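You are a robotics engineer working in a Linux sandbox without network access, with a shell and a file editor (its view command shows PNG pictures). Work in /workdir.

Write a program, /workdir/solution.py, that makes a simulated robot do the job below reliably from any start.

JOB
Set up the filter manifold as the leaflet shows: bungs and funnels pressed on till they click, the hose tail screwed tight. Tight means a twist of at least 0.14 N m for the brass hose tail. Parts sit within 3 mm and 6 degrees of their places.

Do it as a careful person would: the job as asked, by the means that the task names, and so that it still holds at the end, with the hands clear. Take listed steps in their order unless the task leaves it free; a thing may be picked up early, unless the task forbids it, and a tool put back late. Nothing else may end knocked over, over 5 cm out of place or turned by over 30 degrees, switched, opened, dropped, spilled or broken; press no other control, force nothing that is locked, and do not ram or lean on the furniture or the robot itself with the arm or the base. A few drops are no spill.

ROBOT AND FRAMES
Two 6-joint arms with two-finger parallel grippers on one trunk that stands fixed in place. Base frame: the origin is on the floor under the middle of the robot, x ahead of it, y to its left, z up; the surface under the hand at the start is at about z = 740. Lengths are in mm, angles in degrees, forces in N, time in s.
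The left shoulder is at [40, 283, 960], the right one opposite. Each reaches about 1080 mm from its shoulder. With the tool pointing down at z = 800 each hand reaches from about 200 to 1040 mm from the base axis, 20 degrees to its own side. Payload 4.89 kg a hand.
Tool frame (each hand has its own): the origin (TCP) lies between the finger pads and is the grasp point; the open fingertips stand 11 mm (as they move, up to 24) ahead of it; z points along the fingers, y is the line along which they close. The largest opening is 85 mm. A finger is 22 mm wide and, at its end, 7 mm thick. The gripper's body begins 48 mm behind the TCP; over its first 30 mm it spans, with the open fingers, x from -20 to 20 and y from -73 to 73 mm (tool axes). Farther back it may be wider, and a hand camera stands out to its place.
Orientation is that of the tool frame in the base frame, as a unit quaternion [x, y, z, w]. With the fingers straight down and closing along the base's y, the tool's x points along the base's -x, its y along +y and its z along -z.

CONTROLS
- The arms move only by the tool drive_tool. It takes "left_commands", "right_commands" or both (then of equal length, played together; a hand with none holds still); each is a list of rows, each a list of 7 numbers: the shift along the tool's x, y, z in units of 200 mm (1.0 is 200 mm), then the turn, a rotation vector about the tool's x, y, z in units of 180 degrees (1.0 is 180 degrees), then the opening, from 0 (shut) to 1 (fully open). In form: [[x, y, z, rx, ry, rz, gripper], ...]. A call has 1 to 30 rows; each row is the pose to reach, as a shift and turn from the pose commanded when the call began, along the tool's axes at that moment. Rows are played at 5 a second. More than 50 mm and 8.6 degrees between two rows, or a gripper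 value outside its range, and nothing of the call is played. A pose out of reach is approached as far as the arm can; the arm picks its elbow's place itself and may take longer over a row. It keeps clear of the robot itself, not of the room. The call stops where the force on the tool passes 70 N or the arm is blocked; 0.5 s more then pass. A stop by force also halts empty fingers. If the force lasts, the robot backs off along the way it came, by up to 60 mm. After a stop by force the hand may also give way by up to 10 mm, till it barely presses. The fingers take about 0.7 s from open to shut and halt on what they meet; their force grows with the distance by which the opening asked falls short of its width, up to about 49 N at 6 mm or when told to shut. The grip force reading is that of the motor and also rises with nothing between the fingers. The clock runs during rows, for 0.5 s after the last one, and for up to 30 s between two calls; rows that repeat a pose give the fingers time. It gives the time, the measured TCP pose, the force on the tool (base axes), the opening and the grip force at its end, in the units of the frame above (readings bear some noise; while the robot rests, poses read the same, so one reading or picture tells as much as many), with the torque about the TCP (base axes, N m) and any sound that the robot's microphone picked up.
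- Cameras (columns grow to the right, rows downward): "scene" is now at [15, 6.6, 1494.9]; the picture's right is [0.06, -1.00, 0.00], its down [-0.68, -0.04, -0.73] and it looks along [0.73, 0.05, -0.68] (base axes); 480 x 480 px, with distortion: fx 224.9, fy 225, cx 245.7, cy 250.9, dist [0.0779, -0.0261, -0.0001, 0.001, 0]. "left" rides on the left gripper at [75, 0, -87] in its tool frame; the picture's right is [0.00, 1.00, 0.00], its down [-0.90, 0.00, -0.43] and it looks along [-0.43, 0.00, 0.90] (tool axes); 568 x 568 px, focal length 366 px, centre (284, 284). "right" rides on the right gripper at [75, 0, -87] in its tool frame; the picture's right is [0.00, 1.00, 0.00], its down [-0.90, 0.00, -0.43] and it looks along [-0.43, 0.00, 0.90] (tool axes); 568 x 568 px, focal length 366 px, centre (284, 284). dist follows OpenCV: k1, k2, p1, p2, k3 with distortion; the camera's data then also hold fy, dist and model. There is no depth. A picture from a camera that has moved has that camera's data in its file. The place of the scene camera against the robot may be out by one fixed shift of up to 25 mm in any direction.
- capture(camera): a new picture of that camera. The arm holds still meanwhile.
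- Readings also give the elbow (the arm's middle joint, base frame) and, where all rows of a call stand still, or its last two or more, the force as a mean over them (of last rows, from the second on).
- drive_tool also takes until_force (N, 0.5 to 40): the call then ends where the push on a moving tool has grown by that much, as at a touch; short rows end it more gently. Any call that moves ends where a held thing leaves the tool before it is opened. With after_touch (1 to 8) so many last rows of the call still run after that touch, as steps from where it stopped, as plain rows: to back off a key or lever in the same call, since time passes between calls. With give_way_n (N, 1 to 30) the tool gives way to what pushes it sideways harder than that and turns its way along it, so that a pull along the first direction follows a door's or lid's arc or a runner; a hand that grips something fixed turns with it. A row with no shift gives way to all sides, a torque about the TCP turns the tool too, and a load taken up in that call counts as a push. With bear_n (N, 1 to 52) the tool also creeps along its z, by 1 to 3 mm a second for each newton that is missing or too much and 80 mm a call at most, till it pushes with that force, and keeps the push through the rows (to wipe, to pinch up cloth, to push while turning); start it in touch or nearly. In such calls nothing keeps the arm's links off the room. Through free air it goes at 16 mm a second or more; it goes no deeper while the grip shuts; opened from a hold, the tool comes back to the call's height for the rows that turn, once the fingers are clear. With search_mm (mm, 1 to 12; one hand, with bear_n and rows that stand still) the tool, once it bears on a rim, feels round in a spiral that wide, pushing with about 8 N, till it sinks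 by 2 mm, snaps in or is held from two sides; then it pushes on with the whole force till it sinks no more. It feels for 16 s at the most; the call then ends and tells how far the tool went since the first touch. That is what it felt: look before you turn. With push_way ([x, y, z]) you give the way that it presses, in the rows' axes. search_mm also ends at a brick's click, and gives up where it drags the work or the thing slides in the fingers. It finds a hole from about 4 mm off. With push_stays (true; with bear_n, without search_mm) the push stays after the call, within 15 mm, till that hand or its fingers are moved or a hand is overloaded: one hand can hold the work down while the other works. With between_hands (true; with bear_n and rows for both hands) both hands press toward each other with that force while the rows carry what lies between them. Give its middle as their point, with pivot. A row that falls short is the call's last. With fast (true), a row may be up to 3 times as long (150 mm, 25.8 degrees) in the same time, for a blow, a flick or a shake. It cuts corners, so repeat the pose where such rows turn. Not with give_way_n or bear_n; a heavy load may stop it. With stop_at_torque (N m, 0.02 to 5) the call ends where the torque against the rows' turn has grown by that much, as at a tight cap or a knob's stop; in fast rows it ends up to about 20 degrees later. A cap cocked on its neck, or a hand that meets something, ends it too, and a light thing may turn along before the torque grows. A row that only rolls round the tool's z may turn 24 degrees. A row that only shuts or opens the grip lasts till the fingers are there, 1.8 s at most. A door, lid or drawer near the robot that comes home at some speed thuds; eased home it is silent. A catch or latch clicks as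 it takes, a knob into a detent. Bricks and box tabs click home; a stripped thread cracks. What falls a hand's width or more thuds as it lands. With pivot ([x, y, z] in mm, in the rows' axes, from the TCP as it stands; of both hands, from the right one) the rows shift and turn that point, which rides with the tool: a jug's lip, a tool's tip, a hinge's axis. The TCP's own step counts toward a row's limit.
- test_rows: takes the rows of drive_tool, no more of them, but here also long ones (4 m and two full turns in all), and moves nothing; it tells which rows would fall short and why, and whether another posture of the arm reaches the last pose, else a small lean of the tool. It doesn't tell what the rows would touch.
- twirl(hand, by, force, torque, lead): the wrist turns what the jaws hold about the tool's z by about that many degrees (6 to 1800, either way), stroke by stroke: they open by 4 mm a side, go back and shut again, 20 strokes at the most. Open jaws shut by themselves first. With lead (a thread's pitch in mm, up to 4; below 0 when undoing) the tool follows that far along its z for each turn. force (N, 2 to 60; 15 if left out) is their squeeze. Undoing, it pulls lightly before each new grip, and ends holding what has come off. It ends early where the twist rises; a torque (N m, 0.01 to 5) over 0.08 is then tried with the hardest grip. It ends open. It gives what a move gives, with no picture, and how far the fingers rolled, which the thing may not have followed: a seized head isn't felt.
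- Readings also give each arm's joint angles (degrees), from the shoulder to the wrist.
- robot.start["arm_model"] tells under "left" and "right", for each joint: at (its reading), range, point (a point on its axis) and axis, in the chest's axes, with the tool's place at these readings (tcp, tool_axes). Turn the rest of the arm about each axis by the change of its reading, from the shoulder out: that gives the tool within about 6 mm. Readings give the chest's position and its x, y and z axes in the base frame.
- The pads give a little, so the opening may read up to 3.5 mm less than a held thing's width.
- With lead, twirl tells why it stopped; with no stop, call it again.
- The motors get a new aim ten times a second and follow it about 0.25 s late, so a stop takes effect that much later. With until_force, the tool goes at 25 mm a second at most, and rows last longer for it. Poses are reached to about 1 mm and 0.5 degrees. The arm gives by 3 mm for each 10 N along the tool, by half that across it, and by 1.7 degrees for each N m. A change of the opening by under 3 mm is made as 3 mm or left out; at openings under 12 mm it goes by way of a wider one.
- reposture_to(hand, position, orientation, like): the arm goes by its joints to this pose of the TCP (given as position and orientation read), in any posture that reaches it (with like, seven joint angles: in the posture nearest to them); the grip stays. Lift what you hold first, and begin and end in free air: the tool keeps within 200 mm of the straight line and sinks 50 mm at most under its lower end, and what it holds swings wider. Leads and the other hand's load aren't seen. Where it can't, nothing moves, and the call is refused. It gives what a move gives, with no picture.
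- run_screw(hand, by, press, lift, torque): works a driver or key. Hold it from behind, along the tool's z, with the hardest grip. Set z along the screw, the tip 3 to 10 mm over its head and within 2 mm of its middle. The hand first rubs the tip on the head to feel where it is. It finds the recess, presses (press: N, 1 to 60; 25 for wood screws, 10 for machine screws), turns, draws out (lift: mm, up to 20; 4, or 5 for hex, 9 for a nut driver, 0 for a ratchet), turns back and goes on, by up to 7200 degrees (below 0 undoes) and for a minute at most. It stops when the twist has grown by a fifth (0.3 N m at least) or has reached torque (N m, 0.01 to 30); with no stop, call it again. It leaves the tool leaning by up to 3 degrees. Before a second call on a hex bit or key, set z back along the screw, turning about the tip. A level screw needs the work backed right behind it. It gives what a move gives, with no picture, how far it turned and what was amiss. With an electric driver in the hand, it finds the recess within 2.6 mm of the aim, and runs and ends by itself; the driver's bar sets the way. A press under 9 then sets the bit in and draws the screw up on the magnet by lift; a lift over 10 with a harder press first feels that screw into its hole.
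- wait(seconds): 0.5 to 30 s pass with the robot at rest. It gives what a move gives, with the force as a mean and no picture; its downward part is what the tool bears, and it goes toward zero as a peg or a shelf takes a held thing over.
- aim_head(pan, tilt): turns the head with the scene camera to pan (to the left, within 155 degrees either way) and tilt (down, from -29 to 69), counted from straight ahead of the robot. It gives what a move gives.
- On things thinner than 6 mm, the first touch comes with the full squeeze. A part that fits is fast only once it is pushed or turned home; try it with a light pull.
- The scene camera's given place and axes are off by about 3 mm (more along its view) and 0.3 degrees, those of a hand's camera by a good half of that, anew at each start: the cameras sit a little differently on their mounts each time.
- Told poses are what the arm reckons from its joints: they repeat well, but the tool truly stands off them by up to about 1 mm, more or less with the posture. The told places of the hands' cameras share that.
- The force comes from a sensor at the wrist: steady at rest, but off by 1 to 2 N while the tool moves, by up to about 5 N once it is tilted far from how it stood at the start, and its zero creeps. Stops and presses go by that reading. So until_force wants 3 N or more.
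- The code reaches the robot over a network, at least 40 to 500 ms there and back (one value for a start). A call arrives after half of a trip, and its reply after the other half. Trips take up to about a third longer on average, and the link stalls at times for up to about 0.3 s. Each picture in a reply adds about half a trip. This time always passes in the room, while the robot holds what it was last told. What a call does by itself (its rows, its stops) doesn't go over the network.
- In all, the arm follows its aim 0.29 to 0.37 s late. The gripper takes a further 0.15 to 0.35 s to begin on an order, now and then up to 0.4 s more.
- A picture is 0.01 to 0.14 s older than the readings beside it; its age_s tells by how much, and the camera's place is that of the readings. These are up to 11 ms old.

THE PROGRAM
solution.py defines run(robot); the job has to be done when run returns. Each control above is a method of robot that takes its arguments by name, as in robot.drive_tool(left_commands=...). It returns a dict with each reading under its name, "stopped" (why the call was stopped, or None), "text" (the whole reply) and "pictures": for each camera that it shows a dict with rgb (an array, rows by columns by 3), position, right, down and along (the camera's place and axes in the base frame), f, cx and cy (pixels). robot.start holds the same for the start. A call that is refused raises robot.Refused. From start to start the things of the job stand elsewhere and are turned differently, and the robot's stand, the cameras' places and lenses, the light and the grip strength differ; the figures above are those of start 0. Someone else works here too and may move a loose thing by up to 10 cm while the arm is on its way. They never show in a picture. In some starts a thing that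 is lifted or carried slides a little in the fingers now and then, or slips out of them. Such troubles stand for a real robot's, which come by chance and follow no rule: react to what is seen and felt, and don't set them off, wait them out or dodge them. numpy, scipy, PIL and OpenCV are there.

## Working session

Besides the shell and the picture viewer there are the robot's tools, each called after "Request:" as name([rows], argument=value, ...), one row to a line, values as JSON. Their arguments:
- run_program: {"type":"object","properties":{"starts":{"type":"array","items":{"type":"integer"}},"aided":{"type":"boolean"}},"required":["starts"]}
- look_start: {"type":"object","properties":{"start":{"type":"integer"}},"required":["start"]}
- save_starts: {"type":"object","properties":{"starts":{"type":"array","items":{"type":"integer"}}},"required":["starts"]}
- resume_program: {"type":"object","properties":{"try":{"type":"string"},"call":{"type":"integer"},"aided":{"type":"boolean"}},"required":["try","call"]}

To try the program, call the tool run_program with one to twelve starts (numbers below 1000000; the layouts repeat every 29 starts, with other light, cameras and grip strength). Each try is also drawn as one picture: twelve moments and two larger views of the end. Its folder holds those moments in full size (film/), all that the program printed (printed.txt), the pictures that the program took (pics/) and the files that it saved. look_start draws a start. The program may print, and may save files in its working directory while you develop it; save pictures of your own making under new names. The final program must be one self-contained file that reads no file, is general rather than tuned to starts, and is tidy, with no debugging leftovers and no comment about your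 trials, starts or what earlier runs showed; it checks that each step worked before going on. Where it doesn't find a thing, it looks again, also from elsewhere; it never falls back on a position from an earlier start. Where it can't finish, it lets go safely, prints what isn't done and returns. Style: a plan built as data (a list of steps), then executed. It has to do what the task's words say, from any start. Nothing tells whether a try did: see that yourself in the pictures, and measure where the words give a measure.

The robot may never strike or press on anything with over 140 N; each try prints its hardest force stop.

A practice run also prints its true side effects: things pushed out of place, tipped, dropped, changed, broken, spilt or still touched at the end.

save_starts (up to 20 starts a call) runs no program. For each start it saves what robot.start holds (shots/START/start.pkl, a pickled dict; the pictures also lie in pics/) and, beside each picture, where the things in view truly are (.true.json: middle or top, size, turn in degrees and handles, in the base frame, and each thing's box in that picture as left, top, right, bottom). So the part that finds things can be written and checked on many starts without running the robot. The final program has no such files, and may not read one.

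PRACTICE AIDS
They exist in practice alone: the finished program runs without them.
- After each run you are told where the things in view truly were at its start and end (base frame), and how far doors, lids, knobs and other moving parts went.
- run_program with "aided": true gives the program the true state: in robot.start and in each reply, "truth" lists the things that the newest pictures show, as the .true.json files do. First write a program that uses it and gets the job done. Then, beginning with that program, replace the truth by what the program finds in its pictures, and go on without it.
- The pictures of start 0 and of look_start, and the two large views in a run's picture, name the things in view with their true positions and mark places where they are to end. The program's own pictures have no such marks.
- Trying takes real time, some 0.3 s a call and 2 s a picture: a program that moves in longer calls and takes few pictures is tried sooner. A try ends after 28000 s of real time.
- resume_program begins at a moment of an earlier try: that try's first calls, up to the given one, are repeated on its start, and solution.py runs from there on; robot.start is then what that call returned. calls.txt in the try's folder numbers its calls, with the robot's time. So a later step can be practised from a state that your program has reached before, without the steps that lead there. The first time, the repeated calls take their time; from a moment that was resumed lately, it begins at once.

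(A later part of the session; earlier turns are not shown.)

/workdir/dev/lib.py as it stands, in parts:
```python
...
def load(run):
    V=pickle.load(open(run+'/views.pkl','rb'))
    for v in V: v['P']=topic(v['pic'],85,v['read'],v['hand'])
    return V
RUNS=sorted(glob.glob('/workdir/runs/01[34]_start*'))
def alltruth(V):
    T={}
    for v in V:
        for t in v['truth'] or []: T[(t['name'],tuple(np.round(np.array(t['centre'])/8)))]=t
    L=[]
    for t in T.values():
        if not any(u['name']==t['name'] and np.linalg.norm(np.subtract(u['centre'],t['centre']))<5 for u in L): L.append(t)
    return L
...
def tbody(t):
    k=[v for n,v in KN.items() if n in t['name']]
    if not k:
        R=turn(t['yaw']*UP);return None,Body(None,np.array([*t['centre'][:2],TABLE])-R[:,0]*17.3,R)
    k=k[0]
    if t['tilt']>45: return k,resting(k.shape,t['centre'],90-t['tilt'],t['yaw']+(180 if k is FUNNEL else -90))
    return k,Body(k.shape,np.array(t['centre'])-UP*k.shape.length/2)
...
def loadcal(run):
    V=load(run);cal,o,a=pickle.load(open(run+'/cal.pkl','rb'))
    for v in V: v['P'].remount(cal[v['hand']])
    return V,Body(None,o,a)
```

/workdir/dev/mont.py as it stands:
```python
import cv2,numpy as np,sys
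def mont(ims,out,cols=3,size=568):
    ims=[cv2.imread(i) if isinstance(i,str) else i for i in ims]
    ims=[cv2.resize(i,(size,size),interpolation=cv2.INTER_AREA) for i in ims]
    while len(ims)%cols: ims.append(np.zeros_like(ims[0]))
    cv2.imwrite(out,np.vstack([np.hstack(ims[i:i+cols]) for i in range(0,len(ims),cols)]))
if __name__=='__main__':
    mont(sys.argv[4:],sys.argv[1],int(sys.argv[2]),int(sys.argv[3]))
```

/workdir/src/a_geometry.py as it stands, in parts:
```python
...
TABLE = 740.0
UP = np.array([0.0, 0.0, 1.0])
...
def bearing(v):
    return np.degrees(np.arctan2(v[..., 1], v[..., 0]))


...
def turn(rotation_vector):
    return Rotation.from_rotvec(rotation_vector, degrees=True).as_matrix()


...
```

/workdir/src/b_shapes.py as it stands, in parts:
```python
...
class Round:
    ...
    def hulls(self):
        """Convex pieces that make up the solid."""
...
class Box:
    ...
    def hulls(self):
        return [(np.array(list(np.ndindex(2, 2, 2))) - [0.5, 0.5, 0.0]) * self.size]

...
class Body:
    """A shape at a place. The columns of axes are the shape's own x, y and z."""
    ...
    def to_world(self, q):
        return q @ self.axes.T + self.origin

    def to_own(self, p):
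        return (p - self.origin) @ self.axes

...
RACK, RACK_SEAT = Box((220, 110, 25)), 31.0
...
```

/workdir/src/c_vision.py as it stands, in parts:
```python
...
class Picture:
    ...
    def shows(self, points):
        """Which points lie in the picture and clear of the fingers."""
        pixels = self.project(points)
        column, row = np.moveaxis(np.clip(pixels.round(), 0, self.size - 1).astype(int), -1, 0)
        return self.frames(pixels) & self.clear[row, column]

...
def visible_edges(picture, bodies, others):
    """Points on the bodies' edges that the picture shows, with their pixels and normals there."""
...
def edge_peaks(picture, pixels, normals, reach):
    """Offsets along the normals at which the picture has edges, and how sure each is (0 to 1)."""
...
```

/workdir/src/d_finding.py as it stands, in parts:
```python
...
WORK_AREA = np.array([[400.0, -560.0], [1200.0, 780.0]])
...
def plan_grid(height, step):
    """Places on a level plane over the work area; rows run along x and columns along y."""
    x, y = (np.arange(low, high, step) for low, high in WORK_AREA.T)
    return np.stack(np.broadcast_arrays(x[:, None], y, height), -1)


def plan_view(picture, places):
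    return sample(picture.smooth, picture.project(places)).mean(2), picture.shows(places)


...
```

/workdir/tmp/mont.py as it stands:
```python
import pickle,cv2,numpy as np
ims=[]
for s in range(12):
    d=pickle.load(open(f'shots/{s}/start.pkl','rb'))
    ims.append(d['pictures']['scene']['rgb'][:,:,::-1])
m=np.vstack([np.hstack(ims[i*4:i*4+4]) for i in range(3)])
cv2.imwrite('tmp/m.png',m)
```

```bash
cd /workdir && cat src/d_finding.py; cat dev/lib.py; cat dev/collect.py
```

```text
# ---------------------------------------------------------------- finding things

@dataclass
class Sighting:
    kind: Kind
    body: Body
    score: float


def rest_freedoms(body, spread):
    """How a part at rest can be out of its believed place: along the table, and turned if that shows."""
    return on_table(spread, 8.0 if abs(body.axis[2]) < 0.99 or body.shape.nut else 0.0)


def rest_guesses(kind, place, floor):
    """The ways in which a part of this kind may rest at a place, the upright one first."""
    for elevation in kind.rests if floor == TABLE else kind.rests[:1]:
        if abs(elevation) < 90:
            azimuths = np.arange(0.0, 360.0, 15.0)
        else:
            azimuths = np.arange(0.0, 60.0, 15.0) if kind.shape.nut else [0.0]
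        for azimuth in azimuths:
            yield resting(kind.shape, place, elevation, azimuth, floor)


def match_outline(picture, patch, seen, kind, floor):
    """The rest of this kind whose silhouette best covers a patch of colour, and the overlap (0 to 1)."""
    rows, columns = np.nonzero(patch)
    middle = np.array([columns.mean(), rows.mean()])
    place = picture.at_height(middle, floor + kind.shape.length / 2)
    radius = kind.shape.bound[0] * picture.scale(place)
    if not 0.25 * radius ** 2 < len(rows) < 12 * radius ** 2 or not in_work_area(place):
        return None, 0.0
    zoom, size = min(1.0, 20 / radius), 64
    half = int(max(np.ptp(columns), np.ptp(rows)) * zoom / 2) + size // 2
    warp = np.c_[np.eye(2) * zoom, half - middle * zoom]
    patch, seen = (cv2.warpAffine(m.astype(np.float32), warp, (2 * half, 2 * half)) for m in (patch, seen))
    best = None, 0.0
    for body in rest_guesses(kind, place, floor):
        corner = picture.project(body.middle) - size / 2 / zoom
        inside = picture.cover([body], 0, corner, zoom, size)
        rim = grown(inside, 4) & ~inside
        covered, showing, spilt = (cv2.matchTemplate(a, b.astype(np.float32), cv2.TM_CCORR)
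                                   for a, b in ((patch, inside), (seen, inside), (patch, rim)))
        overlap = covered / (np.maximum(showing, 0.85 * inside.sum()) + 1.5 * spilt + 1)
        overlap -= 0.03 * (body.axis[2] < 0.99 and kind not in (FUNNEL, TAIL))
        row, column = np.unravel_index(np.argmax(overlap), overlap.shape)
        if overlap[row, column] > best[1]:
            pixel = middle + (np.array([column, row]) + size / 2 - half) / zoom
            best = body.moved(picture.at_height(pixel, body.middle[2]) - body.middle), float(overlap[row, column])
        if best[1] > 0.86 and body.axis[2] > 0.99 and kind in (BUNG, BASE, LID, DISC):
            break
    return best


def refine(picture, kind, body, others, spread):
    """Fits a resting part to the picture; a funnel is tried either way round."""
    guesses = [body]
    if kind is FUNNEL:
        elevation = np.degrees(np.arcsin(np.clip(body.axis[2], -1, 1)))
        flipped = (elevation, bearing(-body.axis)) if abs(elevation) < 45 else (-elevation, 0.0)
        guesses.append(resting(kind.shape, body.middle, *flipped))
    fits = [(fit(picture, [guess], rest_freedoms(guess, spread), others, spread), guess) for guess in guesses]
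    found, guess = max(fits, key=lambda pair: pair[0].support)
    return found.applied(guess), found


def outlines(mask):
    return cv2.findContours(mask.astype(np.uint8), cv2.RETR_LIST, cv2.CHAIN_APPROX_SIMPLE)[0]


def white_outlines(picture, seen):
    """Oval patches of a disc's or lid's size that are lighter than their surroundings at some level."""
    light, ovals = picture.smooth.min(2) * seen, []
    for level in np.arange(80, 254, 7):
        for outline in outlines(cv2.morphologyEx((light > level).astype(np.uint8), cv2.MORPH_CLOSE, np.ones((3, 3)))):
            area = -cv2.contourArea(outline, True)
            if area > 250 and len(outline) > 8:
                centre, diameters, _ = cv2.fitEllipse(outline)
                longest = max(diameters) / picture.scale(picture.at_height(centre, TABLE + 25))
                fill = area / cv2.contourArea(cv2.convexHull(outline))
                if 34 < longest < 75 and min(diameters) > 0.45 * max(diameters) and fill > 0.87:
                    ovals.append((fill, np.array(centre), min(diameters), outline))
    kept = []
    for _, centre, diameter, outline in sorted(ovals, key=lambda oval: -oval[0]):
        if all(np.linalg.norm(centre - other) > diameter / 2 for other, _ in kept):
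            kept.append((centre, outline))
    return [outline for _, outline in kept]


def spot(picture, known=(), colours=("amber", "red", "blue", "white")):
    """Sightings of loose parts; known bodies are in the way and are not reported."""
    sightings = []
    seen = picture.clear & ~picture.cover(known, 2)
    for colour in colours:
        options = [(kind, floor) for kind in KINDS if kind.colour == colour
                   for floor in ((TABLE, TABLE + RACK_SEAT) if kind is DISC else (TABLE,))]
        for outline in white_outlines(picture, seen) if colour == "white" else outlines(picture.coloured(colour) & seen):
            patch = cv2.drawContours(np.zeros(seen.shape, np.uint8), [outline], 0, 1, -1) > 0
            while cv2.contourArea(outline, True) < 0 and (patch & seen).sum() > 120:
                candidates = []
                for kind, floor in options:
                    body, overlap = match_outline(picture, patch & seen, seen, kind, floor)
                    if overlap > 0.55:
                        body, found = refine(picture, kind, body, known, 4.0)
                        candidates.append(Sighting(kind, body, (overlap + found.support) / 2))
                best = max(candidates, key=lambda sighting: sighting.score, default=None)
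                if best is None or best.score < 0.55:
                    break
                sightings.append(best)
                seen &= ~picture.cover([best.body], 3)
    return sightings


WORK_AREA = np.array([[400.0, -560.0], [1200.0, 780.0]])


def in_work_area(place):
    return np.all((place[:2] > WORK_AREA[0]) & (place[:2] < WORK_AREA[1]))


def plan_grid(height, step):
    """Places on a level plane over the work area; rows run along x and columns along y."""
    x, y = (np.arange(low, high, step) for low, high in WORK_AREA.T)
    return np.stack(np.broadcast_arrays(x[:, None], y, height), -1)


def plan_view(picture, places):
    return sample(picture.smooth, picture.project(places)).mean(2), picture.shows(places)


def find_manifold(pictures):
    """The manifold's frame, from three cup rims in a row; None if it is not in the pictures."""
    step = 1.5
    places = plan_grid(TABLE + CUP_RIM, step)
    offset = np.moveaxis(np.mgrid[-14:15, -14:15] * step, 0, -1)
    ring = sum(np.exp(-0.5 * (np.linalg.norm(offset, axis=-1) - r) ** 2) for _, r in CUP.outline[-1:] + CUP.rings)
    kernel = ring / ring.sum() * np.exp(2j * np.radians(bearing(offset)))
    rims = np.zeros(places.shape[:2], np.float32)
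    for picture in pictures:
        grey, shown = plan_view(picture, places)
        slope = cv2.Sobel(grey, -1, 0, 1) + 1j * cv2.Sobel(grey, -1, 1, 0)
        lines = shown * slope ** 2 / (np.abs(slope) ** 2 + 40.0 ** 2)
        rims = np.maximum(rims, sum(cv2.filter2D(part(lines), -1, part(kernel)) for part in (np.real, np.imag)))
    rims = cv2.GaussianBlur(cv2.dilate(rims.astype(np.float32), np.ones((5, 5), np.uint8)), (0, 0), 1.0)
    rows = []
    for yaw in np.arange(0.0, 180.0, 1.5):
        dx, dy = np.rint(heading(yaw)[:2] * CUP_PLACES[2] / step).astype(int)
        three = np.stack([np.roll(rims, (k * dx, k * dy), (0, 1)) for k in (-1, 0, 1)])
        three = three.sum(0) + three.min(0)
        rows.append((three.max(), yaw, places[np.unravel_index(np.argmax(three), three.shape)]))
    best, tried = (0.35, None), []
    for _, yaw, place in sorted(rows, key=lambda row: -row[0]):
        if len(tried) < 3 and all(np.linalg.norm(place - other) > 15 for other in tried):
            tried.append(place)
            for end in (0.0, 180.0):
                frame = Body(None, place - CUP_RIM * UP, turn((yaw + end) * UP))
                cups = frame.to_world(np.array([[u, 0, CUP_RIM] for u in (-152, *CUP_PLACES, STUD_PLACE)]))
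                picture = max(pictures, key=lambda p: p.shows(cups).sum() - np.linalg.norm(p.origin - place) / 1e3)
                found = fit(picture, manifold_bodies(frame), on_table(5.0, 2.0), search=7.0, pivot=frame.origin)
                best = max(best, (found.support, found.applied(frame)), key=lambda pair: pair[0])
    return best[1]


def calibrate(pictures, frame):
    """The camera's shift and turn on its mount, and the manifold's frame, from views of the manifold."""
    mount = np.zeros(6)
    slack = np.diag(np.array([0.4, 0.4, 0.4, 0.06, 0.06, 0.06]) ** 2)
    expected = np.array([2.0, 2.0, 2.0, 0.2, 0.2, 0.2, 10.0, 10.0, 3.0])
    for _ in range(2):
        pivot = frame.origin + 50 * UP
        normal, right = np.diag(expected ** -2), -np.append(mount, np.zeros(3)) / expected ** 2
        for picture in pictures:
            picture.remount(mount)
            found = fit(picture, manifold_bodies(frame), freedoms(4 * np.eye(3), 2 * np.eye(3)), search=7, pivot=pivot)
            if found.support > 0.35:
                effect = np.zeros((6, 9))
                effect[:3, :3] = effect[3:, 3:6] = -picture.axes
                effect[:3, 3:6] = -np.radians(np.cross(picture.axes.T, pivot - picture.origin)).T
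                effect[[0, 1, 5], [6, 7, 8]] = 1.0
                weight = np.linalg.solve(np.eye(6) + found.weight @ slack, found.weight)
                normal, right = normal + effect.T @ weight @ effect, right + effect.T @ weight @ found.change
        step = np.linalg.solve(normal, right)
        mount, frame = mount + step[:6], frame.moved(np.append(step[6:8], 0.0), turn(step[8] * UP), pivot)
    return mount, frame
import sys,pickle,glob,time,os
import numpy as np
np.set_printoptions(suppress=True,linewidth=200,precision=2)
SRC=''.join(open(f).read() for f in sorted(glob.glob('/workdir/src/*.py')))
exec(compile(SRC,'SRC','exec'))
sys.path.insert(0,'/workdir/dev')
from mont import mont
CAMAX=np.array([[0,1,0],[-.9035,0,-.4285],[-.4285,0,.9035]]).T
def topic(d,opening=85,read=None,hand=None):
    A=np.stack([d[k] for k in('right','down','along')],1)
    if read and hand+'_position' in read:
        pose=pose_of(np.array(read[hand+'_position']),Rotation.from_quat(read[hand+'_orientation']).as_matrix());opening=read[hand+'_opening']
    else:
        R=A@CAMAX.T;pose=pose_of(d['position']-R@CAMERA_PLACE,R)
    return Picture(d,pose,opening,np.zeros(6))
def load(run):
    V=pickle.load(open(run+'/views.pkl','rb'))
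    for v in V: v['P']=topic(v['pic'],85,v['read'],v['hand'])
    return V
RUNS=sorted(glob.glob('/workdir/runs/01[34]_start*'))
def alltruth(V):
    T={}
    for v in V:
        for t in v['truth'] or []: T[(t['name'],tuple(np.round(np.array(t['centre'])/8)))]=t
    L=[]
    for t in T.values():
        if not any(u['name']==t['name'] and np.linalg.norm(np.subtract(u['centre'],t['centre']))<5 for u in L): L.append(t)
    return L
KN={'brass':TAIL,'bung':BUNG,'base':BASE,'disc':DISC,'amber':FUNNEL,'lid':LID}
def tbody(t):
    k=[v for n,v in KN.items() if n in t['name']]
    if not k:
        R=turn(t['yaw']*UP);return None,Body(None,np.array([*t['centre'][:2],TABLE])-R[:,0]*17.3,R)
    k=k[0]
    if t['tilt']>45: return k,resting(k.shape,t['centre'],90-t['tilt'],t['yaw']+(180 if k is FUNNEL else -90))
    return k,Body(k.shape,np.array(t['centre'])-UP*k.shape.length/2)
def draw(P,bodies,others=(),z=1,col=(0,255,0),im=None):
    if im is None: im=cv2.resize(P.rgb[:,:,::-1],None,fx=z,fy=z,interpolation=cv2.INTER_CUBIC)
    if bodies:
        for p in visible_edges(P,bodies,others)[1]:
            x,y=((p+.5)*z-.5).round().astype(int);cv2.circle(im,(x,y),0 if z<3 else 1,col,-1)
    return im
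def crop(P,im,body,z,half=None):
    c=(P.project(body.middle)+.5)*z;h=int(half or body.shape.bound[0]*P.scale(body.middle)*z*1.3)
    return cv2.getRectSubPix(im,(2*h,2*h),(float(c[0]),float(c[1])))
def loadcal(run):
    V=load(run);cal,o,a=pickle.load(open(run+'/cal.pkl','rb'))
    for v in V: v['P'].remount(cal[v['hand']])
    return V,Body(None,o,a)
import pickle
def line(hand,a,b,step=45.0,astep=7.5):
    sa,sb=posture(hand,a)['swing'],posture(hand,b)['swing']
    a=a.copy();b=b.copy();a[3]=sa+wrap(a[3]-sa);b[3]=sb+wrap(b[3]-sb)
    n=int(max(1,np.ceil(np.linalg.norm((b-a)[:3])/step),np.ceil(np.linalg.norm((b-a)[3:])/astep)))
    return a+(b-a)*np.linspace(0,1,n+1)[1:,None]
def run(robot):
    last={'r':robot.start}
    def cur(h): return pose_of(np.array(last['r'][h+'_position']),Rotation.from_quat(last['r'][h+'_orientation']).as_matrix())
    def go(h,b):
        P=line(h,cur(h),np.array(b,float))
        while len(P):
            a=cur(h);R=tool_axes(a);Q,P=P[:30],P[30:]
            rows=np.c_[(Q[:,:3]-a[:3])@R/200,Rotation.from_matrix(R.T@tool_axes(Q)).as_rotvec(degrees=True)/180,np.ones(len(Q))]
            last['r']=robot.drive_tool(**{h+'_commands':rows.tolist()})
            if last['r']['stopped']: print('STOP',last['r']['stopped'])
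        e=cur(h)-b;e[3]=wrap(e[3])
        if np.abs(e).max()>4: print(h,np.round(b),e.round(1),last['r']['text'])
    G=np.array(np.meshgrid(np.arange(-180,180,15.),np.arange(-30,41,5.),np.arange(-30,31,7.5))).reshape(3,-1).T
    def view(h,t,dist,yaw):
        P=np.c_[np.zeros((len(G),3)),G];R=tool_axes(P);g=np.radians(14)
        v=R@np.array([-np.sin(g),0,np.cos(g)])
        P[:,:3]=np.array(t)-dist*v-R@CAMERA_PLACE
        c=angle_between(v,-UP)+.6*np.abs(wrap(G[:,0]-yaw))+1e3*(posture(h,P)['spare']<8)
        return P[np.argmin(c)]
    out=[];T=robot.start.get('truth');T=T['things'] if isinstance(T,dict) else T
    m=[t for t in T if 'manifold' in t['name']][0]['centre']
    def snap(h,tag):
        r=robot.capture(camera=h);t=r.get('truth');t=t['things'] if isinstance(t,dict) else t
        out.append(dict(tag=tag,hand=h,pic=r['pictures'][h],truth=t,read={k:v for k,v in last['r'].items() if k not in('pictures','text','truth')}))
    park=lambda h:np.array([380,640*SIDE[h],1080,0,0,0.])
    go('right',park('right'))
    for h,ys in(('left',(240,500)),('right',(-20,-280))):
        for x,y in((650,ys[1]),(920,ys[1]),(920,ys[0]),(650,ys[0])):
            go(h,view(h,(x,y,TABLE),430,0));snap(h,'survey')
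        for yaw in(-90,0,90):
            go(h,view(h,(m[0],m[1],800),290,yaw));snap(h,'calib')
        go(h,park(h))
    pickle.dump(out,open('views.pkl','wb'))
```

```bash
cd /workdir && cat dev/xlib.py; cat dev/e6.py; cat dev/e7.py; cat dev/t3.py; cat dev/t7.py; cat dev/t8.py; cat dev/mont.py; cat tmp/stat.py
```

```text
import numpy as np, cv2, json, pickle
from scipy.spatial.transform import Rotation as Rot
def Rz(a): return Rot.from_euler('z',a,degrees=True).as_matrix()
def Ry(a): return Rot.from_euler('y',a,degrees=True).as_matrix()
def Rx(a): return Rot.from_euler('x',a,degrees=True).as_matrix()
DOWN=np.diag([-1.,1,-1])
class X:
    def __init__(s,robot):
        s.r=robot; s.last=robot.start; s.g={h:min(1,robot.start[h+'_opening']/85) for h in('left','right')}; s.n=0
    def pose(s,h):
        return np.array(s.last[h+'_position'],float),Rot.from_quat(s.last[h+'_orientation']).as_matrix()
    def go(s,h,p=None,R=None,g=None,step=45,astep=8,hold=0,show=False,**kw):
        p0,R0=s.pose(h)
        p=p0 if p is None else np.array(p,float); R=R0 if R is None else R
        if g is not None: s.g[h]=g/85
        d=R0.T@(p-p0); rv=Rot.from_matrix(R0.T@R).as_rotvec(degrees=True)
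        n=max(1,int(np.ceil(max(np.linalg.norm(d)/step,np.linalg.norm(rv)/astep))))
        if n+hold>30:
            s.go(h,(p0+p)/2,R0@Rot.from_rotvec(rv/2,degrees=True).as_matrix(),step=step,astep=astep)
            return s.go(h,p,R,step=step,astep=astep,hold=hold,show=show,**kw)
        rows=[[*(d*k/n/200),*(rv*k/n/180),s.g[h]] for k in range(1,n+1)]
        rows+=[rows[-1]]*hold
        s.last=s.r.drive_tool(**{h+'_commands':[[float(v) for v in r] for r in rows]},**kw)
        p1,R1=s.pose(h)
        print('go',h,p.round(1),'err',(p1-p).round(1),np.degrees(Rot.from_matrix(R.T@R1).magnitude()).round(1),'F',s.last[h+'_wrist_force'],'T',s.last[h+'_ft_torque'],'open',s.last[h+'_opening'],s.last[h+'_grasp_force'],str(s.last['stopped'])[:70],'t',s.last['time_s'])
        s.extra()
        if show: print(s.last['text'])
        return s.last
    def snap(s,c,name):
        r=s.r.capture(camera=c)
        p=r['pictures'][c]
        pickle.dump({'pic':p,'truth':r.get('truth'),'read':{k:v for k,v in s.last.items() if k not in('pictures',)}},open(f'{name}.pkl','wb'))
        cv2.imwrite(f'{name}.png',p['rgb'][:,:,::-1])
        return r
    def campose(s,at,along,dist,down_hint):
        a=np.array(along,float);a/=np.linalg.norm(a)
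        d=np.array(down_hint,float);d-=a*(d@a);d/=np.linalg.norm(d)
        r=np.cross(d,a)
        C=np.array([[0,1,0],[-.9035,0,-.4285],[-.4285,0,.9035]]).T
        R=np.array([r,d,a]).T@C.T
        c=np.array(at,float)-a*dist
        return c-R@np.array([75,0,-87.]),R
    def fine(s,h,p,R=None,**kw):
        s.go(h,p,R,**kw)
        for i in range(2):
            if np.linalg.norm(s.pose(h)[0]-p)<.25: break
            s.go(h,p,R)
    def extra(s):
        t=s.last['text'].split('\n')
        keys=('time_s','chest','head pan','left joints','right joints','stopped in')+tuple(h+k for h in('left_','right_') for k in('position','orientation','wrist_force','ft_torque','opening','grasp_force','joint angles','elbow','mean force'))
        e=[l for l in t if not l.startswith(keys)]
        if e: print('   TEXT:',e,[k for k in s.last if k not in('text','pictures','stopped','truth') and not k.startswith(keys)])
    def bear(s,h,n,rows=5,**kw):
        s.last=s.r.drive_tool(**{h+'_commands':[[0,0,0,0,0,0,s.g[h]]]*rows},bear_n=n,**kw)
        s.tell(h,'bear %g %s'%(n,kw))
    def tell(s,h,what):
        print(what,s.last[h+'_position'],'F',s.last[h+'_wrist_force'],'T',s.last[h+'_ft_torque'],'open',s.last[h+'_opening'],s.last['stopped'],'t',s.last['time_s']); s.extra()
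    def truth(s,c='scene',names=''):
        r=s.r.capture(camera=c)
        T=r.get('truth') or []
        if isinstance(T,dict): T=T['things']
        for t in T:
            if names in t['name']: print('   TRUE',t['name'],t['centre'],t['yaw'],t['tilt'],t['foot_top_z'],t['size'],{k:v for k,v in t.items() if k not in('name','centre','yaw','tilt','foot_top_z','size','box')})
        return T
def run(robot):
    x=X(robot); h='right'
    cups=[np.array([700,245.]),np.array([700,140.]),np.array([700,35.])]
    def steps(n,dz,lim=40,stop_on_click=False):
        for i in range(n):
            d=x.pose(h)[1].T@[0,0,-dz]
            x.last=robot.drive_tool(**{h+'_commands':[[*(d/200),0,0,0,x.g[h]]]*2})
            x.tell(h,'step')
            if x.last[h+'_wrist_force'][2]>lim or (stop_on_click and 'heard' in x.last): break
        while x.last[h+'_wrist_force'][2]>4:
            d=x.pose(h)[1].T@[0,0,x.last[h+'_wrist_force'][2]/2.2]
            x.last=robot.drive_tool(**{h+'_commands':[[*(d/200),0,0,0,x.g[h]]]*2})
            x.tell(h,'back')
    x.go('left',[600,300,1000],DOWN,g=85)
    # gripper pictures
    x.go('right',[560,-200,1000],DOWN,g=85)
    p,R=x.campose([540,-200,1100],[0,-1,-0.1],420,[0,0,1]); x.go('left',p,R); x.snap('left','g_side')
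    x.go('right',[560,-200,1000],Rz(-90)@DOWN,g=85); x.snap('left','g_front')
    x.go('right',g=0); x.snap('left','g_front0')
    x.go('right',[560,-200,1000],DOWN,g=85)
    x.go('left',[600,400,1050],DOWN)
    # stand a funnel up
    u=np.array([np.cos(np.radians(158)),np.sin(np.radians(158)),0])
    R=Rz(-22)@DOWN@Ry(-40)
    c=np.array([591,-276,767.])+u*6-R[:,2]*6
    x.go(h,c-R[:,2]*60+[0,0,80],R,g=80); x.go(h,c-R[:,2]*60); x.snap(h,'f_pre'); x.go(h,c); x.go(h,g=0); x.snap(h,'f_held'); x.go(h,c+[0,0,80])
    R2=Rz(-22)@DOWN@Ry(50)
    s=np.array([591,-276,740+34+6.])-R2[:,2]*6
    x.go(h,s+[0,0,50],R2); x.snap(h,'f_up'); x.go(h,s+[0,0,8]); x.go(h,s-[0,0,8],until_force=3); x.go(h,g=80); x.go(h,s-R2[:,2]*70); x.truth(h,'funnel')
    x.go(h,[591,-276,900],DOWN); x.snap(h,'f_stand'); T=x.truth(h,'funnel')
    f=min([t for t in T if t['name']=='amber funnel'],key=lambda t:np.hypot(t['centre'][0]-591,t['centre'][1]+276))['centre']
    x.go(h,[f[0],f[1],808],g=76); x.go(h,g=0); x.snap(h,'f_held2'); x.go(h,[f[0],f[1],980])
    c=cups[2]
    x.go(h,[*c,980],Rz(35)@DOWN); x.fine(h,[*c,945]); x.snap(h,'f_above')
    x.go(h,[*c,900],until_force=3); steps(20,2,25,True); x.truth(h,'funnel')
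    x.go(h,g=76); x.go(h,[*c,960]); x.snap(h,'f_on'); x.truth(h,'funnel'); x.go(h,g=46)
    x.go(h,[*c,920],until_force=3); steps(30,2,55,True); x.go(h,[*c,980]); x.snap(h,'f_done'); x.truth(h,'funnel')
    x.go(h,[753,-300,980],DOWN,g=40); x.go(h,[753,-300,777]); x.go(h,g=0); x.go(h,[753,-300,990])
    x.go(h,[*c,990],Rz(35)@DOWN); x.fine(h,[*c,965]); x.snap(h,'l_above'); x.go(h,[*c,930],until_force=3); steps(5,1,8); x.go(h,g=40); x.go(h,[*c,1000]); x.snap(h,'l_done'); x.truth(h,'')
    x.go(h,[600,-100,900],DOWN,g=85); x.snap(h,'tail'); x.truth(h,'tail')
def run(robot):
    x=X(robot); h='right'
    az=75;u=np.array([np.cos(np.radians(az)),np.sin(np.radians(az)),0])
    c=np.array([602,10,751.])+u*7
    x.go('left',[500,500,1050],DOWN)
    x.go(h,[*c[:2],900],Rz(az)@DOWN,g=30); x.go(h,[*c[:2],768]); x.go(h,g=0); x.go(h,[*c[:2],830])
    az=120;u=np.array([np.cos(np.radians(az)),np.sin(np.radians(az)),0])
    c=np.array([575,-110,751.])
    x.go(h,[*c[:2],830],Rz(az)@DOWN); x.go(h,[*c[:2],774]); x.go(h,[*c[:2],760],until_force=3); x.go(h,g=30); x.go(h,[*c[:2],830]); x.truth(h,'tail')
    c=c+u*4
    R=Rz(az)@DOWN@Ry(40)
    t=c-R[:,2]*20.5
    x.go(h,t-R[:,2]*50,R); x.snap(h,'t_pre'); x.fine(h,t+[0,0,3]); x.go(h,t); x.go(h,g=0); x.snap(h,'t_held'); x.go(h,t+[0,0,60])
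    az=30
    R2=Rz(az)@DOWN@Ry(-50)
    s=np.array([590,-70,740+31.])-R2[:,2]*20.5
    x.go(h,s+[0,0,50],Rz(az)@DOWN)
    x.go(h,s+[0,0,40],R2); x.snap(h,'t_up'); x.go(h,s+[0,0,6]); x.go(h,s-[0,0,8],until_force=3); x.go(h,g=30); x.go(h,s-R2[:,2]*50)
    x.go(h,[590,-70,830],Rz(az)@DOWN,g=45); x.snap(h,'t_stand'); T=x.truth(h,'tail')
    f=[t for t in T if 'tail' in t['name']][0]['centre']
    x.go(h,[f[0],f[1],800],Rz(az-30)@DOWN)
    x.fine(h,[f[0],f[1],766]); x.go(h,g=0); x.snap(h,'t_held2'); x.go(h,[f[0],f[1],850])
    c=[700,-45]
    x.go(h,[*c,850],DOWN); x.fine(h,[*c,835]); x.snap(h,'t_above')
    x.go(h,[*c,805],until_force=3); x.truth(h,'tail'); x.bear(h,6); x.snap(h,'t_on'); x.truth(h,'tail')
    for i in range(2):
        x.last=robot.twirl(hand=h,by=180,lead=1.25,force=20,torque=0.2); x.tell(h,'twirl'); x.truth(h,'tail')
    for i in range(4):
        x.last=robot.twirl(hand=h,by=720,lead=1.25,force=20,torque=0.2); x.tell(h,'twirl'); x.truth(h,'tail')
    print(x.last['text'])
    x.snap(h,'t_end')
from lib import *
par=dict(ro=18.3,ri=14.,rz=78.,sp=105.,cz=51.,tr=16.5,tz=27.,u0=-152.,u1=185.,bw=26.,bv=40.,bh=48.,fw=25.,fv=120.,fh=8.,f0=0.,sr=4.5,sh=10.,su=185.)
def bodies(fr,p):
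    def piece(shape,u,z=0.,axes=np.eye(3)): return Body(shape,fr.to_world(np.array([u,0,z])),fr.axes@axes)
    cup=Round(((0,12.),(9,p['ro']),(9+p['rz']-p['cz'],p['ro'])),((9+p['rz']-p['cz'],p['ri']),))
    return [piece(cup,u*p['sp'],p['cz']-9) for u in(-1,0,1)]+[piece(Round(((0,p['tr']),(330,p['tr']))),-148,p['tz'],turn([0,90,0]))]+[piece(Box((p['bw'],p['bv'],p['bh']-4)),u,4) for u in(p['u0'],p['u1'])]+[piece(Box((p['fw'],p['fv'],p['fh']-p['f0'])),u,p['f0']) for u in(p['u0'],p['u1'])]+[piece(Round(((0,p['sr']),(p['sh'],p['sr']))),p['su'],p['bh'])]
D=[]
for run in RUNS[6:]:
    V=load(run);T=alltruth(V);fr=[tbody(t)[1] for t in T if 'manif' in t['name']][0]
    for i in (4,5,13,12): D.append([V[i]['P'],fr,fr])
def sup(P,B):
    pts,px,n=visible_edges(P,B,());pl,su=edge_peaks(P,px,n,3);return (su*np.exp(-.5*(pl/.6)**2)).max(1).mean()
for it in range(4):
    ch=[]
    for d in D:
        f=fit(d[0],bodies(d[1],par),freedoms(3*np.eye(3),[.3*np.eye(3)[0],.3*np.eye(3)[1],2*UP]),search=6,pivot=d[1].origin+60*UP);d[2]=f.applied(d[1]);ch.append([*(f.change[:3]@d[1].axes),*f.change[3:],f.support])
    print(np.mean(ch,0),np.std(ch,0),flush=True)
    for k in par:
        if k in('rz','sp'): continue
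        st=[1.,.5,.3,.2][it];vals=par[k]+st*np.array([-2,-1,0,1,2])
        sc=[np.mean([sup(d[0],bodies(d[2],{**par,k:v})) for d in D[it%2::2]]) for v in vals];par[k]=round(float(vals[np.argmax(sc)]),2)
    print(par,flush=True)
from lib import *
ims=[]
L=(('008_start4/r1_above','left',BUNG),('008_start4/b1_above','left',BASE),('008_start4/d1_above','left',DISC),('009_start4/f_above','right',FUNNEL),('009_start4/l_above','right',LID),('011_start4/t_above','right',TAIL),('009_start4/f_pre','right',FUNNEL),('010_start4/t_pre','right',TAIL),('011_start4/t_stand','right',TAIL))
for f,h,K in L:
    d=pickle.load(open('/workdir/runs/%s.pkl'%f,'rb'));P=topic(d['pic'],read=d['read'],hand=h)
    T=d['truth'];T=T['things'] if isinstance(T,dict) else T
    c=[tbody(t)[1] for t in T if tbody(t)[0] is K]
    if not c: print('no',f);continue
    b=min(c,key=lambda b:np.linalg.norm(b.middle-P.pose[:3]))
    if K is TAIL and b.axis[2]>.9: b=Body(b.shape,b.origin,turn(30*UP))
    r=fit(P,[b],freedoms([3*P.axes[:,0],3*np.cross(UP,P.axes[:,0]),3*UP],3*np.eye(3)),search=5);b2=r.applied(b);print(f,r.change,r.support,r.count)
    ims.append(crop(P,draw(P,[b2],z=4),b2,4))
mont(ims,'/workdir/tmp/m.png',3,600)
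from lib import *
ims=[]
for run in (RUNS[0],RUNS[8],RUNS[12],RUNS[14]):
    V,fr=loadcal(run);G=plan_grid(TABLE,1.5)
    st=[]
    for v in V:
        if v['tag']=='survey':
            g,s=plan_view(v['P'],G);st.append(np.where(s,g/np.median(g[s])*80,np.nan))
    im=np.nan_to_num(np.nanmin(st,0)).clip(0,255).astype(np.uint8);im=cv2.cvtColor(im,cv2.COLOR_GRAY2BGR)
    for x in range(400,1200,100): cv2.line(im,(0,int((x-400)/1.5)),(20,int((x-400)/1.5)),(0,0,255));cv2.putText(im,str(x),(22,int((x-400)/1.5)+4),0,.4,(0,0,255))
    for y in range(-500,800,100): cv2.line(im,(int((y+560)/1.5),0),(int((y+560)/1.5),20),(0,0,255));cv2.putText(im,str(y),(int((y+560)/1.5),32),0,.4,(0,0,255))
    ims.append(im)
cv2.imwrite('/workdir/tmp/m.png',np.vstack([np.hstack(ims[:2]),np.hstack(ims[2:])]))
# rack and leaflet corners
V,fr=loadcal(RUNS[0]);k=568/480
P=V[2]['P']
for px in((1722-1440,24),(1857-1440,23),(1815-1440,222),(1710-1440,215)): print('rack',P.at_height(np.array(px)*k,765))
P=V[9]['P']
for px in((1575-1440,1220-960),(1830-1440,1209-960)): print('leaf',P.at_height(np.array(px)*k,742))
P=V[8]['P']
for px in((1278-960,1206-960),(1255-960,1300-960)): print('leaf side',P.at_height(np.array(px)*k,742))
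import cv2,numpy as np,sys
def mont(ims,out,cols=3,size=568):
    ims=[cv2.imread(i) if isinstance(i,str) else i for i in ims]
    ims=[cv2.resize(i,(size,size),interpolation=cv2.INTER_AREA) for i in ims]
    while len(ims)%cols: ims.append(np.zeros_like(ims[0]))
    cv2.imwrite(out,np.vstack([np.hstack(ims[i:i+cols]) for i in range(0,len(ims),cols)]))
if __name__=='__main__':
    mont(sys.argv[4:],sys.argv[1],int(sys.argv[2]),int(sys.argv[3]))
import json,glob,numpy as np,pickle
for s in range(29):
    T={}
    for f in glob.glob(f'shots/{s}/pics/*.true.json'):
        for t in json.load(open(f))['things']:
            T[(t['name'],tuple(t['centre']))]=t
    d=pickle.load(open(f'shots/{s}/start.pkl','rb'))
    print(s,d['left_position'],d['right_position'],d['head pan, tilt'], d['chest position'])
    names=sorted(set(k[0] for k in T))
    for n in names:
        print('   ',n[:14],[ (int(t['centre'][0]),int(t['centre'][1]),int(t['centre'][2]))+((int(t['yaw']),t['tilt']) if n in('amber funnel','steel manifold') or 'brass' in n or t['tilt'] else ()) for k,t in T.items() if k[0]==n], set(tuple(t['size']) for k,t in T.items() if k[0]==n) if s<3 else '')
```

View /workdir/start0/pics/000_scene.png

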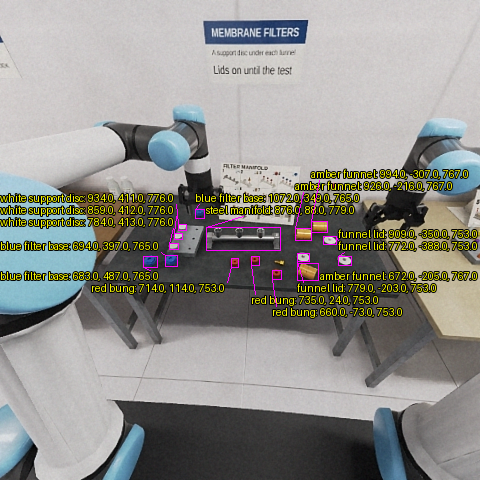

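```bash
cd /workdir && cat > tmp/stat2.py <<'E'
import json,glob,numpy as np,pickle
for s in range(29):
    T={}
    for f in glob.glob(f'shots/{s}/pics/*.true.json'):
        for t in json.load(open(f))['things']:
            T[(t['name'],tuple(t['centre']))]=t
    names=sorted(set(k[0] for k in T))
    o=[]
    for n in names:
        sh={'amber':'F','blue ':'B','brass':'T','funne':'L','red b':'R','steel':'M','white':'D'}[n[:5]]
        o.append(sh+' '+' '.join('%d,%d'%(t['centre'][0],t['centre'][1])+('@%d'%t['yaw'] if sh in'FMT' else '') for k,t in T.items() if k[0]==n))
    print(s,' | '.join(o))
E
python3 tmp/stat2.py
```

```text
0 F 672,-205@-115 926,-216@-89 994,-307@87 | B 694,397 683,487 1072,349 | L 772,-388 779,-203 909,-350 | R 714,114 735,24 660,-73 | M 876,88@-87 | D 784,413 859,412 934,411
1 F 823,-60@8 611,-332@-156 800,-207@107 | B 563,450 844,123 844,270 | L 526,-139 608,-437 687,-233 | R 590,114 593,-43 532,-4 | M 705,41@-91 | D 615,345 690,345 765,345
2 F 833,-391@-81 586,-97@-127 900,-157@-133 | B 615,200 702,489 897,171 | L 657,-234 742,-178 829,-268 | R 892,81 863,-36 603,111 | M 734,62@-95 | D 698,390 773,383 847,376
3 F 724,108@-166 966,239@-86 1025,-80@117 | B 669,363 952,667 983,353 | L 774,-145 773,-15 910,-187 | R 736,300 747,239 684,28 | M 850,222@-90 | D 687,587 761,576 836,564
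4 F 591,-276@-22 760,-135@-70 583,225@-165 | B 502,315 612,567 778,546 | L 753,-300 980,-206 853,84 | R 575,301 810,167 845,290 | M 700,122@-90 | D 615,445 690,445 765,445
5 F 574,-288@90 999,-322@91 556,-157@55 | B 725,472 579,313 857,38 | L 676,-368 871,-182 859,-82 | R 531,88 585,162 628,25 | M 732,26@-89 | D 665,345 740,345 815,345
6 F 613,-142@-161 826,-154@-115 784,-327@86 | B 724,524 582,255 896,256 | L 621,-236 731,-141 910,-8 | R 566,378 600,40 544,59 | M 750,123@-90 | D 665,445 740,445 815,445
7 F 687,65@-163 981,-139@41 786,-331@-164 | B 679,283 685,436 755,532 | T 913,-307@60 | L 850,-206 741,-31 745,-133 | R 687,189 1002,154 747,208 | M 854,117@-90 | D 840,453 987,423
8 F 589,-302@-80 617,-96@-64 763,-170@127 | B 559,288 879,141 852,520 | L 844,-298 626,-209 894,-133 | R 552,367 606,30 567,124 | M 750,73@-90 | D 667,393 742,394 816,395
9 F 619,-198@-28 872,48@169 878,-104@-102 | B 870,146 915,444 555,200 | L 560,-71 759,-190 855,-277 | R 580,309 609,122 638,-31 | M 744,70@-92 | D 657,405 732,408 807,412
10 F 772,-93@63 666,-101@-169 693,-197@-10 | B 838,501 599,112 618,347 | L 695,-290 604,-258 947,-272 | R 657,28 599,-19 719,179 | M 888,85@-91 | D 715,395 790,395 865,395
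11 F 840,-113@40 595,-184@-10 783,-259@27 | B 511,391 534,236 666,537 | L 636,-293 685,-150 838,61 | R 529,152 500,542 589,29 | M 700,122@-90 | D 601,445 676,446 751,447
12 F 613,-196@147 999,-321@-133 820,-348@167 | B 1037,293 686,459 946,162 | L 662,-344 914,-120 837,-238 | R 652,161 600,288 585,189 | M 779,14@90 | D 715,345 790,345 865,345
13 F 706,-111@-140 713,46@155 913,-90@-152 | B 648,253 928,578 697,604 | L 828,-254 955,22 662,-271 | R 719,177 735,320 950,195 | M 850,172@-90 | D 775,491 850,493 925,495
14 F 704,-218@43 723,-342@-68 874,-252@-62 | B 670,303 665,201 1077,418 | L 818,-363 986,-62 982,-370 | R 761,61 671,82 699,-66 | M 871,28@-92 | D 770,341 845,338 920,335
15 F 533,70@78 780,-194@-47 527,-69@94 | B 517,350 541,499 853,470 | L 679,-193 886,-249 613,-312 | R 612,202 531,234 516,154 | M 743,68@99 | D 615,445 690,445 765,445
16 F 727,-162@-178 818,-151@-177 912,-91@-79 | B 621,194 773,470 882,514 | L 623,-313 880,-323 972,-277 | R 647,27 628,378 621,-116 | M 785,87@-95 | D 715,395 790,395 865,395
17 F 561,-184@-104 659,-181@-70 908,-326@84 | B 939,462 574,45 567,462 | L 622,-283 568,-44 891,-49 | R 900,142 559,169 748,-182 | M 750,81@-95 | D 665,395 740,395 815,395
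18 F 621,94@175 573,-139@-174 880,-239@-174 | B 556,449 556,177 963,485 | L 731,-147 639,-24 637,-226 | R 583,282 651,270 635,203 | M 808,137@-106 | D 665,495 740,495 815,495
19 F 505,-43@-142 822,-20@176 528,62@-164 | B 810,333 818,208 776,597 | L 662,-76 657,-264 553,-166 | R 534,346 850,464 833,98 | M 674,171@-100 | D 615,495 690,495 765,495
20 F 889,220@-114 615,30@141 937,-40@14 | B 575,407 730,642 852,331 | L 671,-204 795,-168 691,-80 | R 631,188 877,135 554,313 | M 736,231@-89 | D 684,545 759,540 834,535
21 F 670,-60@-163 860,-17@143 855,169@-150 | B 681,612 564,448 803,594 | L 566,41 830,-204 621,-173 | R 585,145 606,254 876,69 | M 727,188@-88 | D 677,496 752,497 827,497
22 F 877,-119@144 662,-116@147 849,99@153 | B 516,325 687,607 852,365 | T 546,237@-95 | L 567,142 654,-271 850,-213 | R 503,405 555,-68 | M 694,141@-87 | D 615,495 690,495 765,495
23 F 741,-287@-169 753,-61@-147 673,-190@-72 | B 731,59 1002,158 988,252 | L 973,-67 868,-118 887,-294 | R 740,288 737,203 652,29 | M 848,178@-89 | D 776,500 848,523 919,546
24 F 725,-247@127 841,-253@-141 962,-189@179 | B 632,93 689,279 683,192 | L 659,-369 686,-101 1054,-279 | R 921,520 740,58 704,-11 | M 876,45@-92 | D 822,408 896,399 971,389
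25 F 680,-234@-158 631,7@8 870,28@-68 | B 869,216 949,324 601,212 | L 532,-57 628,-339 909,-350 | R 625,-80 588,102 543,288 | M 751,93@-89 | D 620,435 694,440 769,446
26 F 592,-73@-81 595,-393@82 858,-365@-86 | B 789,494 661,491 500,180 | L 501,-99 661,-213 798,-244 | R 607,188 504,257 553,-208 | M 747,85@-103 | D 615,395 690,395 765,395
27 F 701,-108@93 778,-335@165 947,-190@121 | B 641,353 635,94 619,229 | L 692,-221 833,-211 1016,-285 | R 714,10 638,-13 624,-91 | M 811,33@-91 | D 728,352 803,345 877,338
28 F 1018,-63@-158 659,113@-138 863,-101@-62 | B 683,246 820,616 950,435 | L 685,-217 922,-255 713,-87 | R 995,277 656,36 986,96 | M 856,158@-90 | D 682,519 757,511 832,504
```

```bash
cd /workdir && cat >> src/d_finding.py <<'E'


def light_map(pictures, height, step=4.0):
    """Places on a level plane, and how far (0 to 1) all pictures agree that they are lighter than the table."""
    places = plan_grid(height, step)
    light = np.full(places.shape[:2], np.nan, np.float32)
    for picture in pictures:
        grey, shown = plan_view(picture, places)
        if shown.sum() > 1000:
            table = np.percentile(grey[shown], 25) + 1.0
            light = np.fmin(light, np.where(shown, np.clip((grey / table - 1.3) / 0.5, 0, 1), np.nan))
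    return places, np.nan_to_num(light, nan=0.5).astype(np.float32)


def find_light_patch(pictures, shape, height, yaws, open_back=False):
    """The box whose footprint best matches a light patch on the dark table, or None."""
    places, light = light_map(pictures, TABLE + height)
    offsets = np.stack(np.meshgrid(*[np.arange(-70, 71) * 4.0] * 2, [0.0], indexing="ij"), -1)[:, :, 0]
    best = 0.4, None
    for yaw in yaws:
        own = offsets @ turn(yaw * UP)
        outside = (np.abs(own[..., :2]) - np.array(shape.size[:2]) / 2).max(-1)
        near = (np.abs(outside) < 24) & ((own[..., 0] < 0) | (not open_back))
        inner, outer = near & (outside < 0), near & (outside >= 0)
        kernel = (inner / inner.sum() - outer / outer.sum()).astype(np.float32)
        match = cv2.filter2D(light - 0.5, -1, kernel, borderType=cv2.BORDER_CONSTANT)
        if match.max() > best[0]:
            place = places[np.unravel_index(np.argmax(match), match.shape)]
            best = match.max(), Body(shape, place - height * UP, turn(yaw * UP))
    return best[1]
E
sed -i 's/^RACK, RACK_SEAT = .*/RACK, RACK_SEAT = Box((212, 132, 25)), 31.0\nLEAFLET = Box((190, 422, 270))/' src/b_shapes.py
cat > dev/t9.py <<'E'
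from lib import *
ims=[]
for run in RUNS:
    V,fr=loadcal(run);PP=[v['P'] for v in V if v['tag']=='survey'];t=time.time()
    L=find_light_patch(PP,LEAFLET,0,np.arange(-30,31,2.5),True);R=find_light_patch(PP,RACK,25,np.arange(-90,90,3.))
    D=[tbody(t)[1].origin for t in alltruth(V) if 'disc' in t['name']]
    print(run[-8:],L and (L.origin,bearing(L.axes[:,0])),R and (R.origin,bearing(R.axes[:,0]),R.to_own(np.mean(D,0))),round(time.time()-t,2))
    G,l=light_map(PP,TABLE);im=cv2.cvtColor((l*255).astype(np.uint8),cv2.COLOR_GRAY2BGR)
    for b in (L,R):
        if b:
            p=(b.to_world(b.shape.hulls()[0])[:,:2]-WORK_AREA[0])/4
            cv2.polylines(im,[cv2.convexHull(p[:,::-1].round().astype(np.int32))],True,(0,0,255))
    ims.append(im)
cv2.imwrite('/workdir/tmp/m.png',np.vstack([np.hstack(ims[i:i+4]) for i in range(0,16,4)]))
E
cd dev && python3 t9.py
```

```text
_start29 (array([1144.,   20.,  740.]), np.float64(-5.0)) (array([860., 372., 740.]), np.float64(0.0), array([-1. , 40. , 30.5])) 0.53
_start30 (array([1016.,   76.,  740.]), np.float64(-2.5)) (array([692., 308., 740.]), np.float64(0.0), array([-2. , 37. , 30.5])) 0.51
_start31 (array([1080.,   48.,  740.]), np.float64(-2.5)) (array([768., 344., 740.]), np.float64(-6.000000000000001), array([ 0.56, 39.27, 30.5 ])) 0.54
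_start32 (array([1172.,  264.,  740.]), np.float64(0.0)) (array([752., 536., 740.]), np.float64(-9.0), array([ 3.01, 40.64, 30.5 ])) 0.54
_start33 (array([1028.,  168.,  740.]), np.float64(-5.0)) (array([692., 404., 740.]), np.float64(0.0), array([-2. , 41. , 30.5])) 0.54
_start34 (array([1068.,   32.,  740.]), np.float64(-2.5)) (array([740., 304., 740.]), np.float64(0.0), array([ 0. , 41. , 30.5])) 0.54
_start36 (array([1164.,  132.,  740.]), np.float64(-5.0)) (array([904., 396., 740.]), np.float64(-12.0), array([ 0.4 , 43.02, 30.5 ])) 0.56
_start39 (array([1080.,   56.,  740.]), np.float64(2.5)) (array([792., 356., 740.]), np.float64(0.0), array([-2. , 39. , 30.5])) 0.54
_start41 (array([1112.,  -28.,  740.]), np.float64(0.0)) (array([792., 304., 740.]), np.float64(0.0), array([-2. , 41. , 30.5])) 0.54
_start42 (array([1132.,  228.,  740.]), np.float64(-7.499999999999999)) (array([852., 456., 740.]), np.float64(0.0), array([-2. , 37. , 30.5])) 0.5
_start44 (array([960., 116., 740.]), np.float64(0.0)) (array([692., 404., 740.]), np.float64(0.0), array([-2. , 41. , 30.5])) 0.49
_start47 (array([1064.,   60.,  740.]), np.float64(-2.5)) (array([740., 456., 740.]), np.float64(0.0), array([ 0. , 39. , 30.5])) 0.5
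_start49 (array([1068.,  288.,  740.]), np.float64(-7.499999999999999)) (array([756., 500., 740.]), np.float64(-3.0000000000000004), array([ 0.9, 40.1, 30.5])) 0.51
_start50 (array([1068.,  176.,  740.]), np.float64(-9.999999999999998)) (array([752., 456., 740.]), np.float64(0.0), array([ 0.  , 40.67, 30.5 ])) 0.51
_start51 (array([1032.,  188.,  740.]), np.float64(-2.5)) (array([688., 456., 740.]), np.float64(0.0), array([ 2. , 39. , 30.5])) 0.51
_start55 (array([996.,  84., 740.]), np.float64(-7.499999999999999)) (array([692., 356., 740.]), np.float64(0.0), array([-2. , 39. , 30.5])) 0.5
```

View /workdir/tmp/m.png

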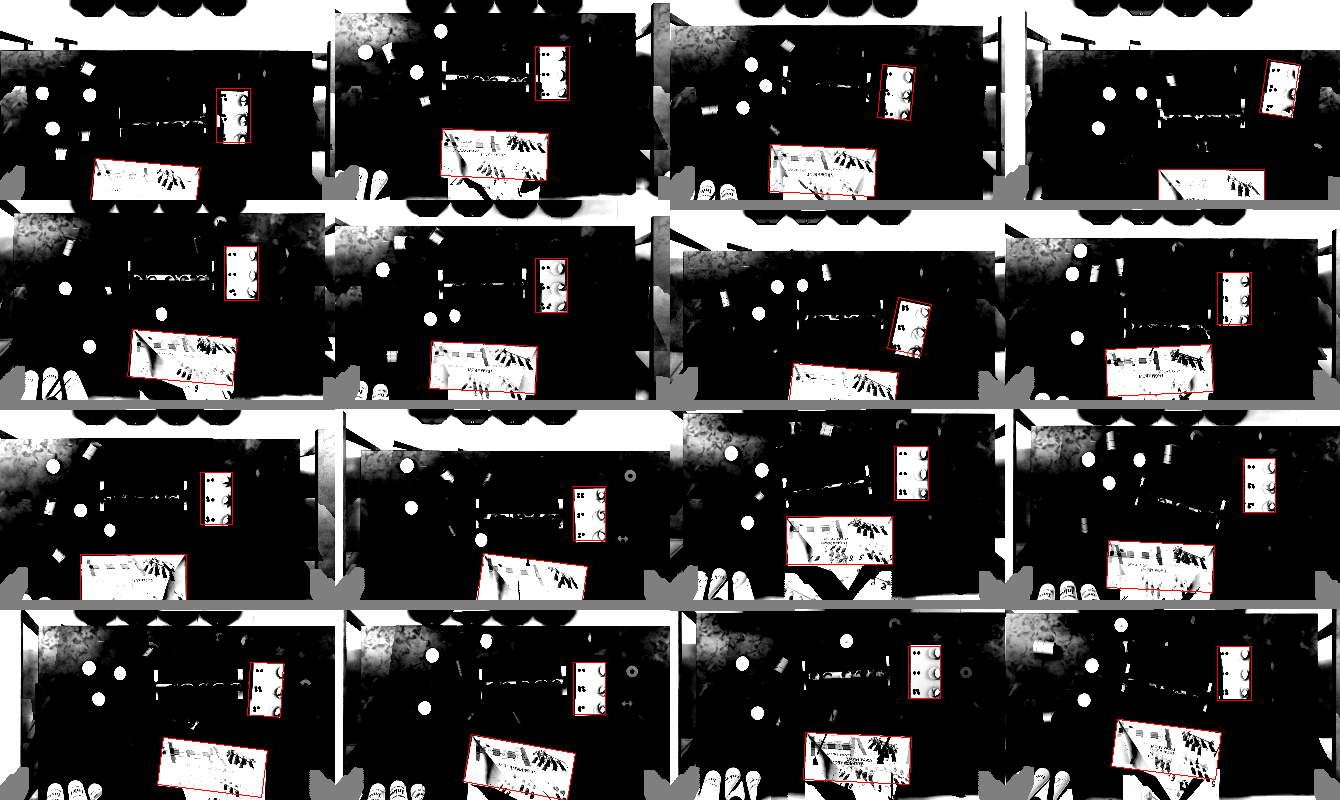

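```bash
cd /workdir && cat > dev/t10.py <<'E'
from lib import *
ims=[]
for run in RUNS[1:16:2]:
    V,fr=loadcal(run);PP=[v['P'] for v in V if v['tag']=='survey']
    L=find_light_patch(PP,LEAFLET,0,np.arange(-30,31,2.5),True)
    res=[]
    for lean in np.arange(10,28,1.):
      for ln in np.arange(250,320,5.):
        b=Body(Box((1,422,ln)),L.to_world(np.array([-95.,0,0])),L.axes@turn([0,lean,0]))
        s=[]
        for v in V:
            if v['tag']=='survey' and v['P'].shows(b.middle):
                pts,px,n=visible_edges(v['P'],[b],())
                if len(pts)>20:
                    pl,su=edge_peaks(v['P'],px,n,6);s+=list((su*np.exp(-.5*(pl/3)**2)).max(1))
        res.append((np.mean(s),lean,ln))
    print(run[-8:],np.round(max(res),2),flush=True)
E
cd dev && timeout 550 python3 t10.py
```

```text
_start30 [  0.88  27.   275.  ]
_start32 [  0.85  27.   305.  ]
_start34 [  0.8  27.  305. ]
_start39 [  0.89  27.   295.  ]
_start42 [  0.94  27.   270.  ]
_start47 [  0.9  27.  305. ]
_start50 [  0.89  27.   300.  ]
_start55 [  0.92  27.   315.  ]
```

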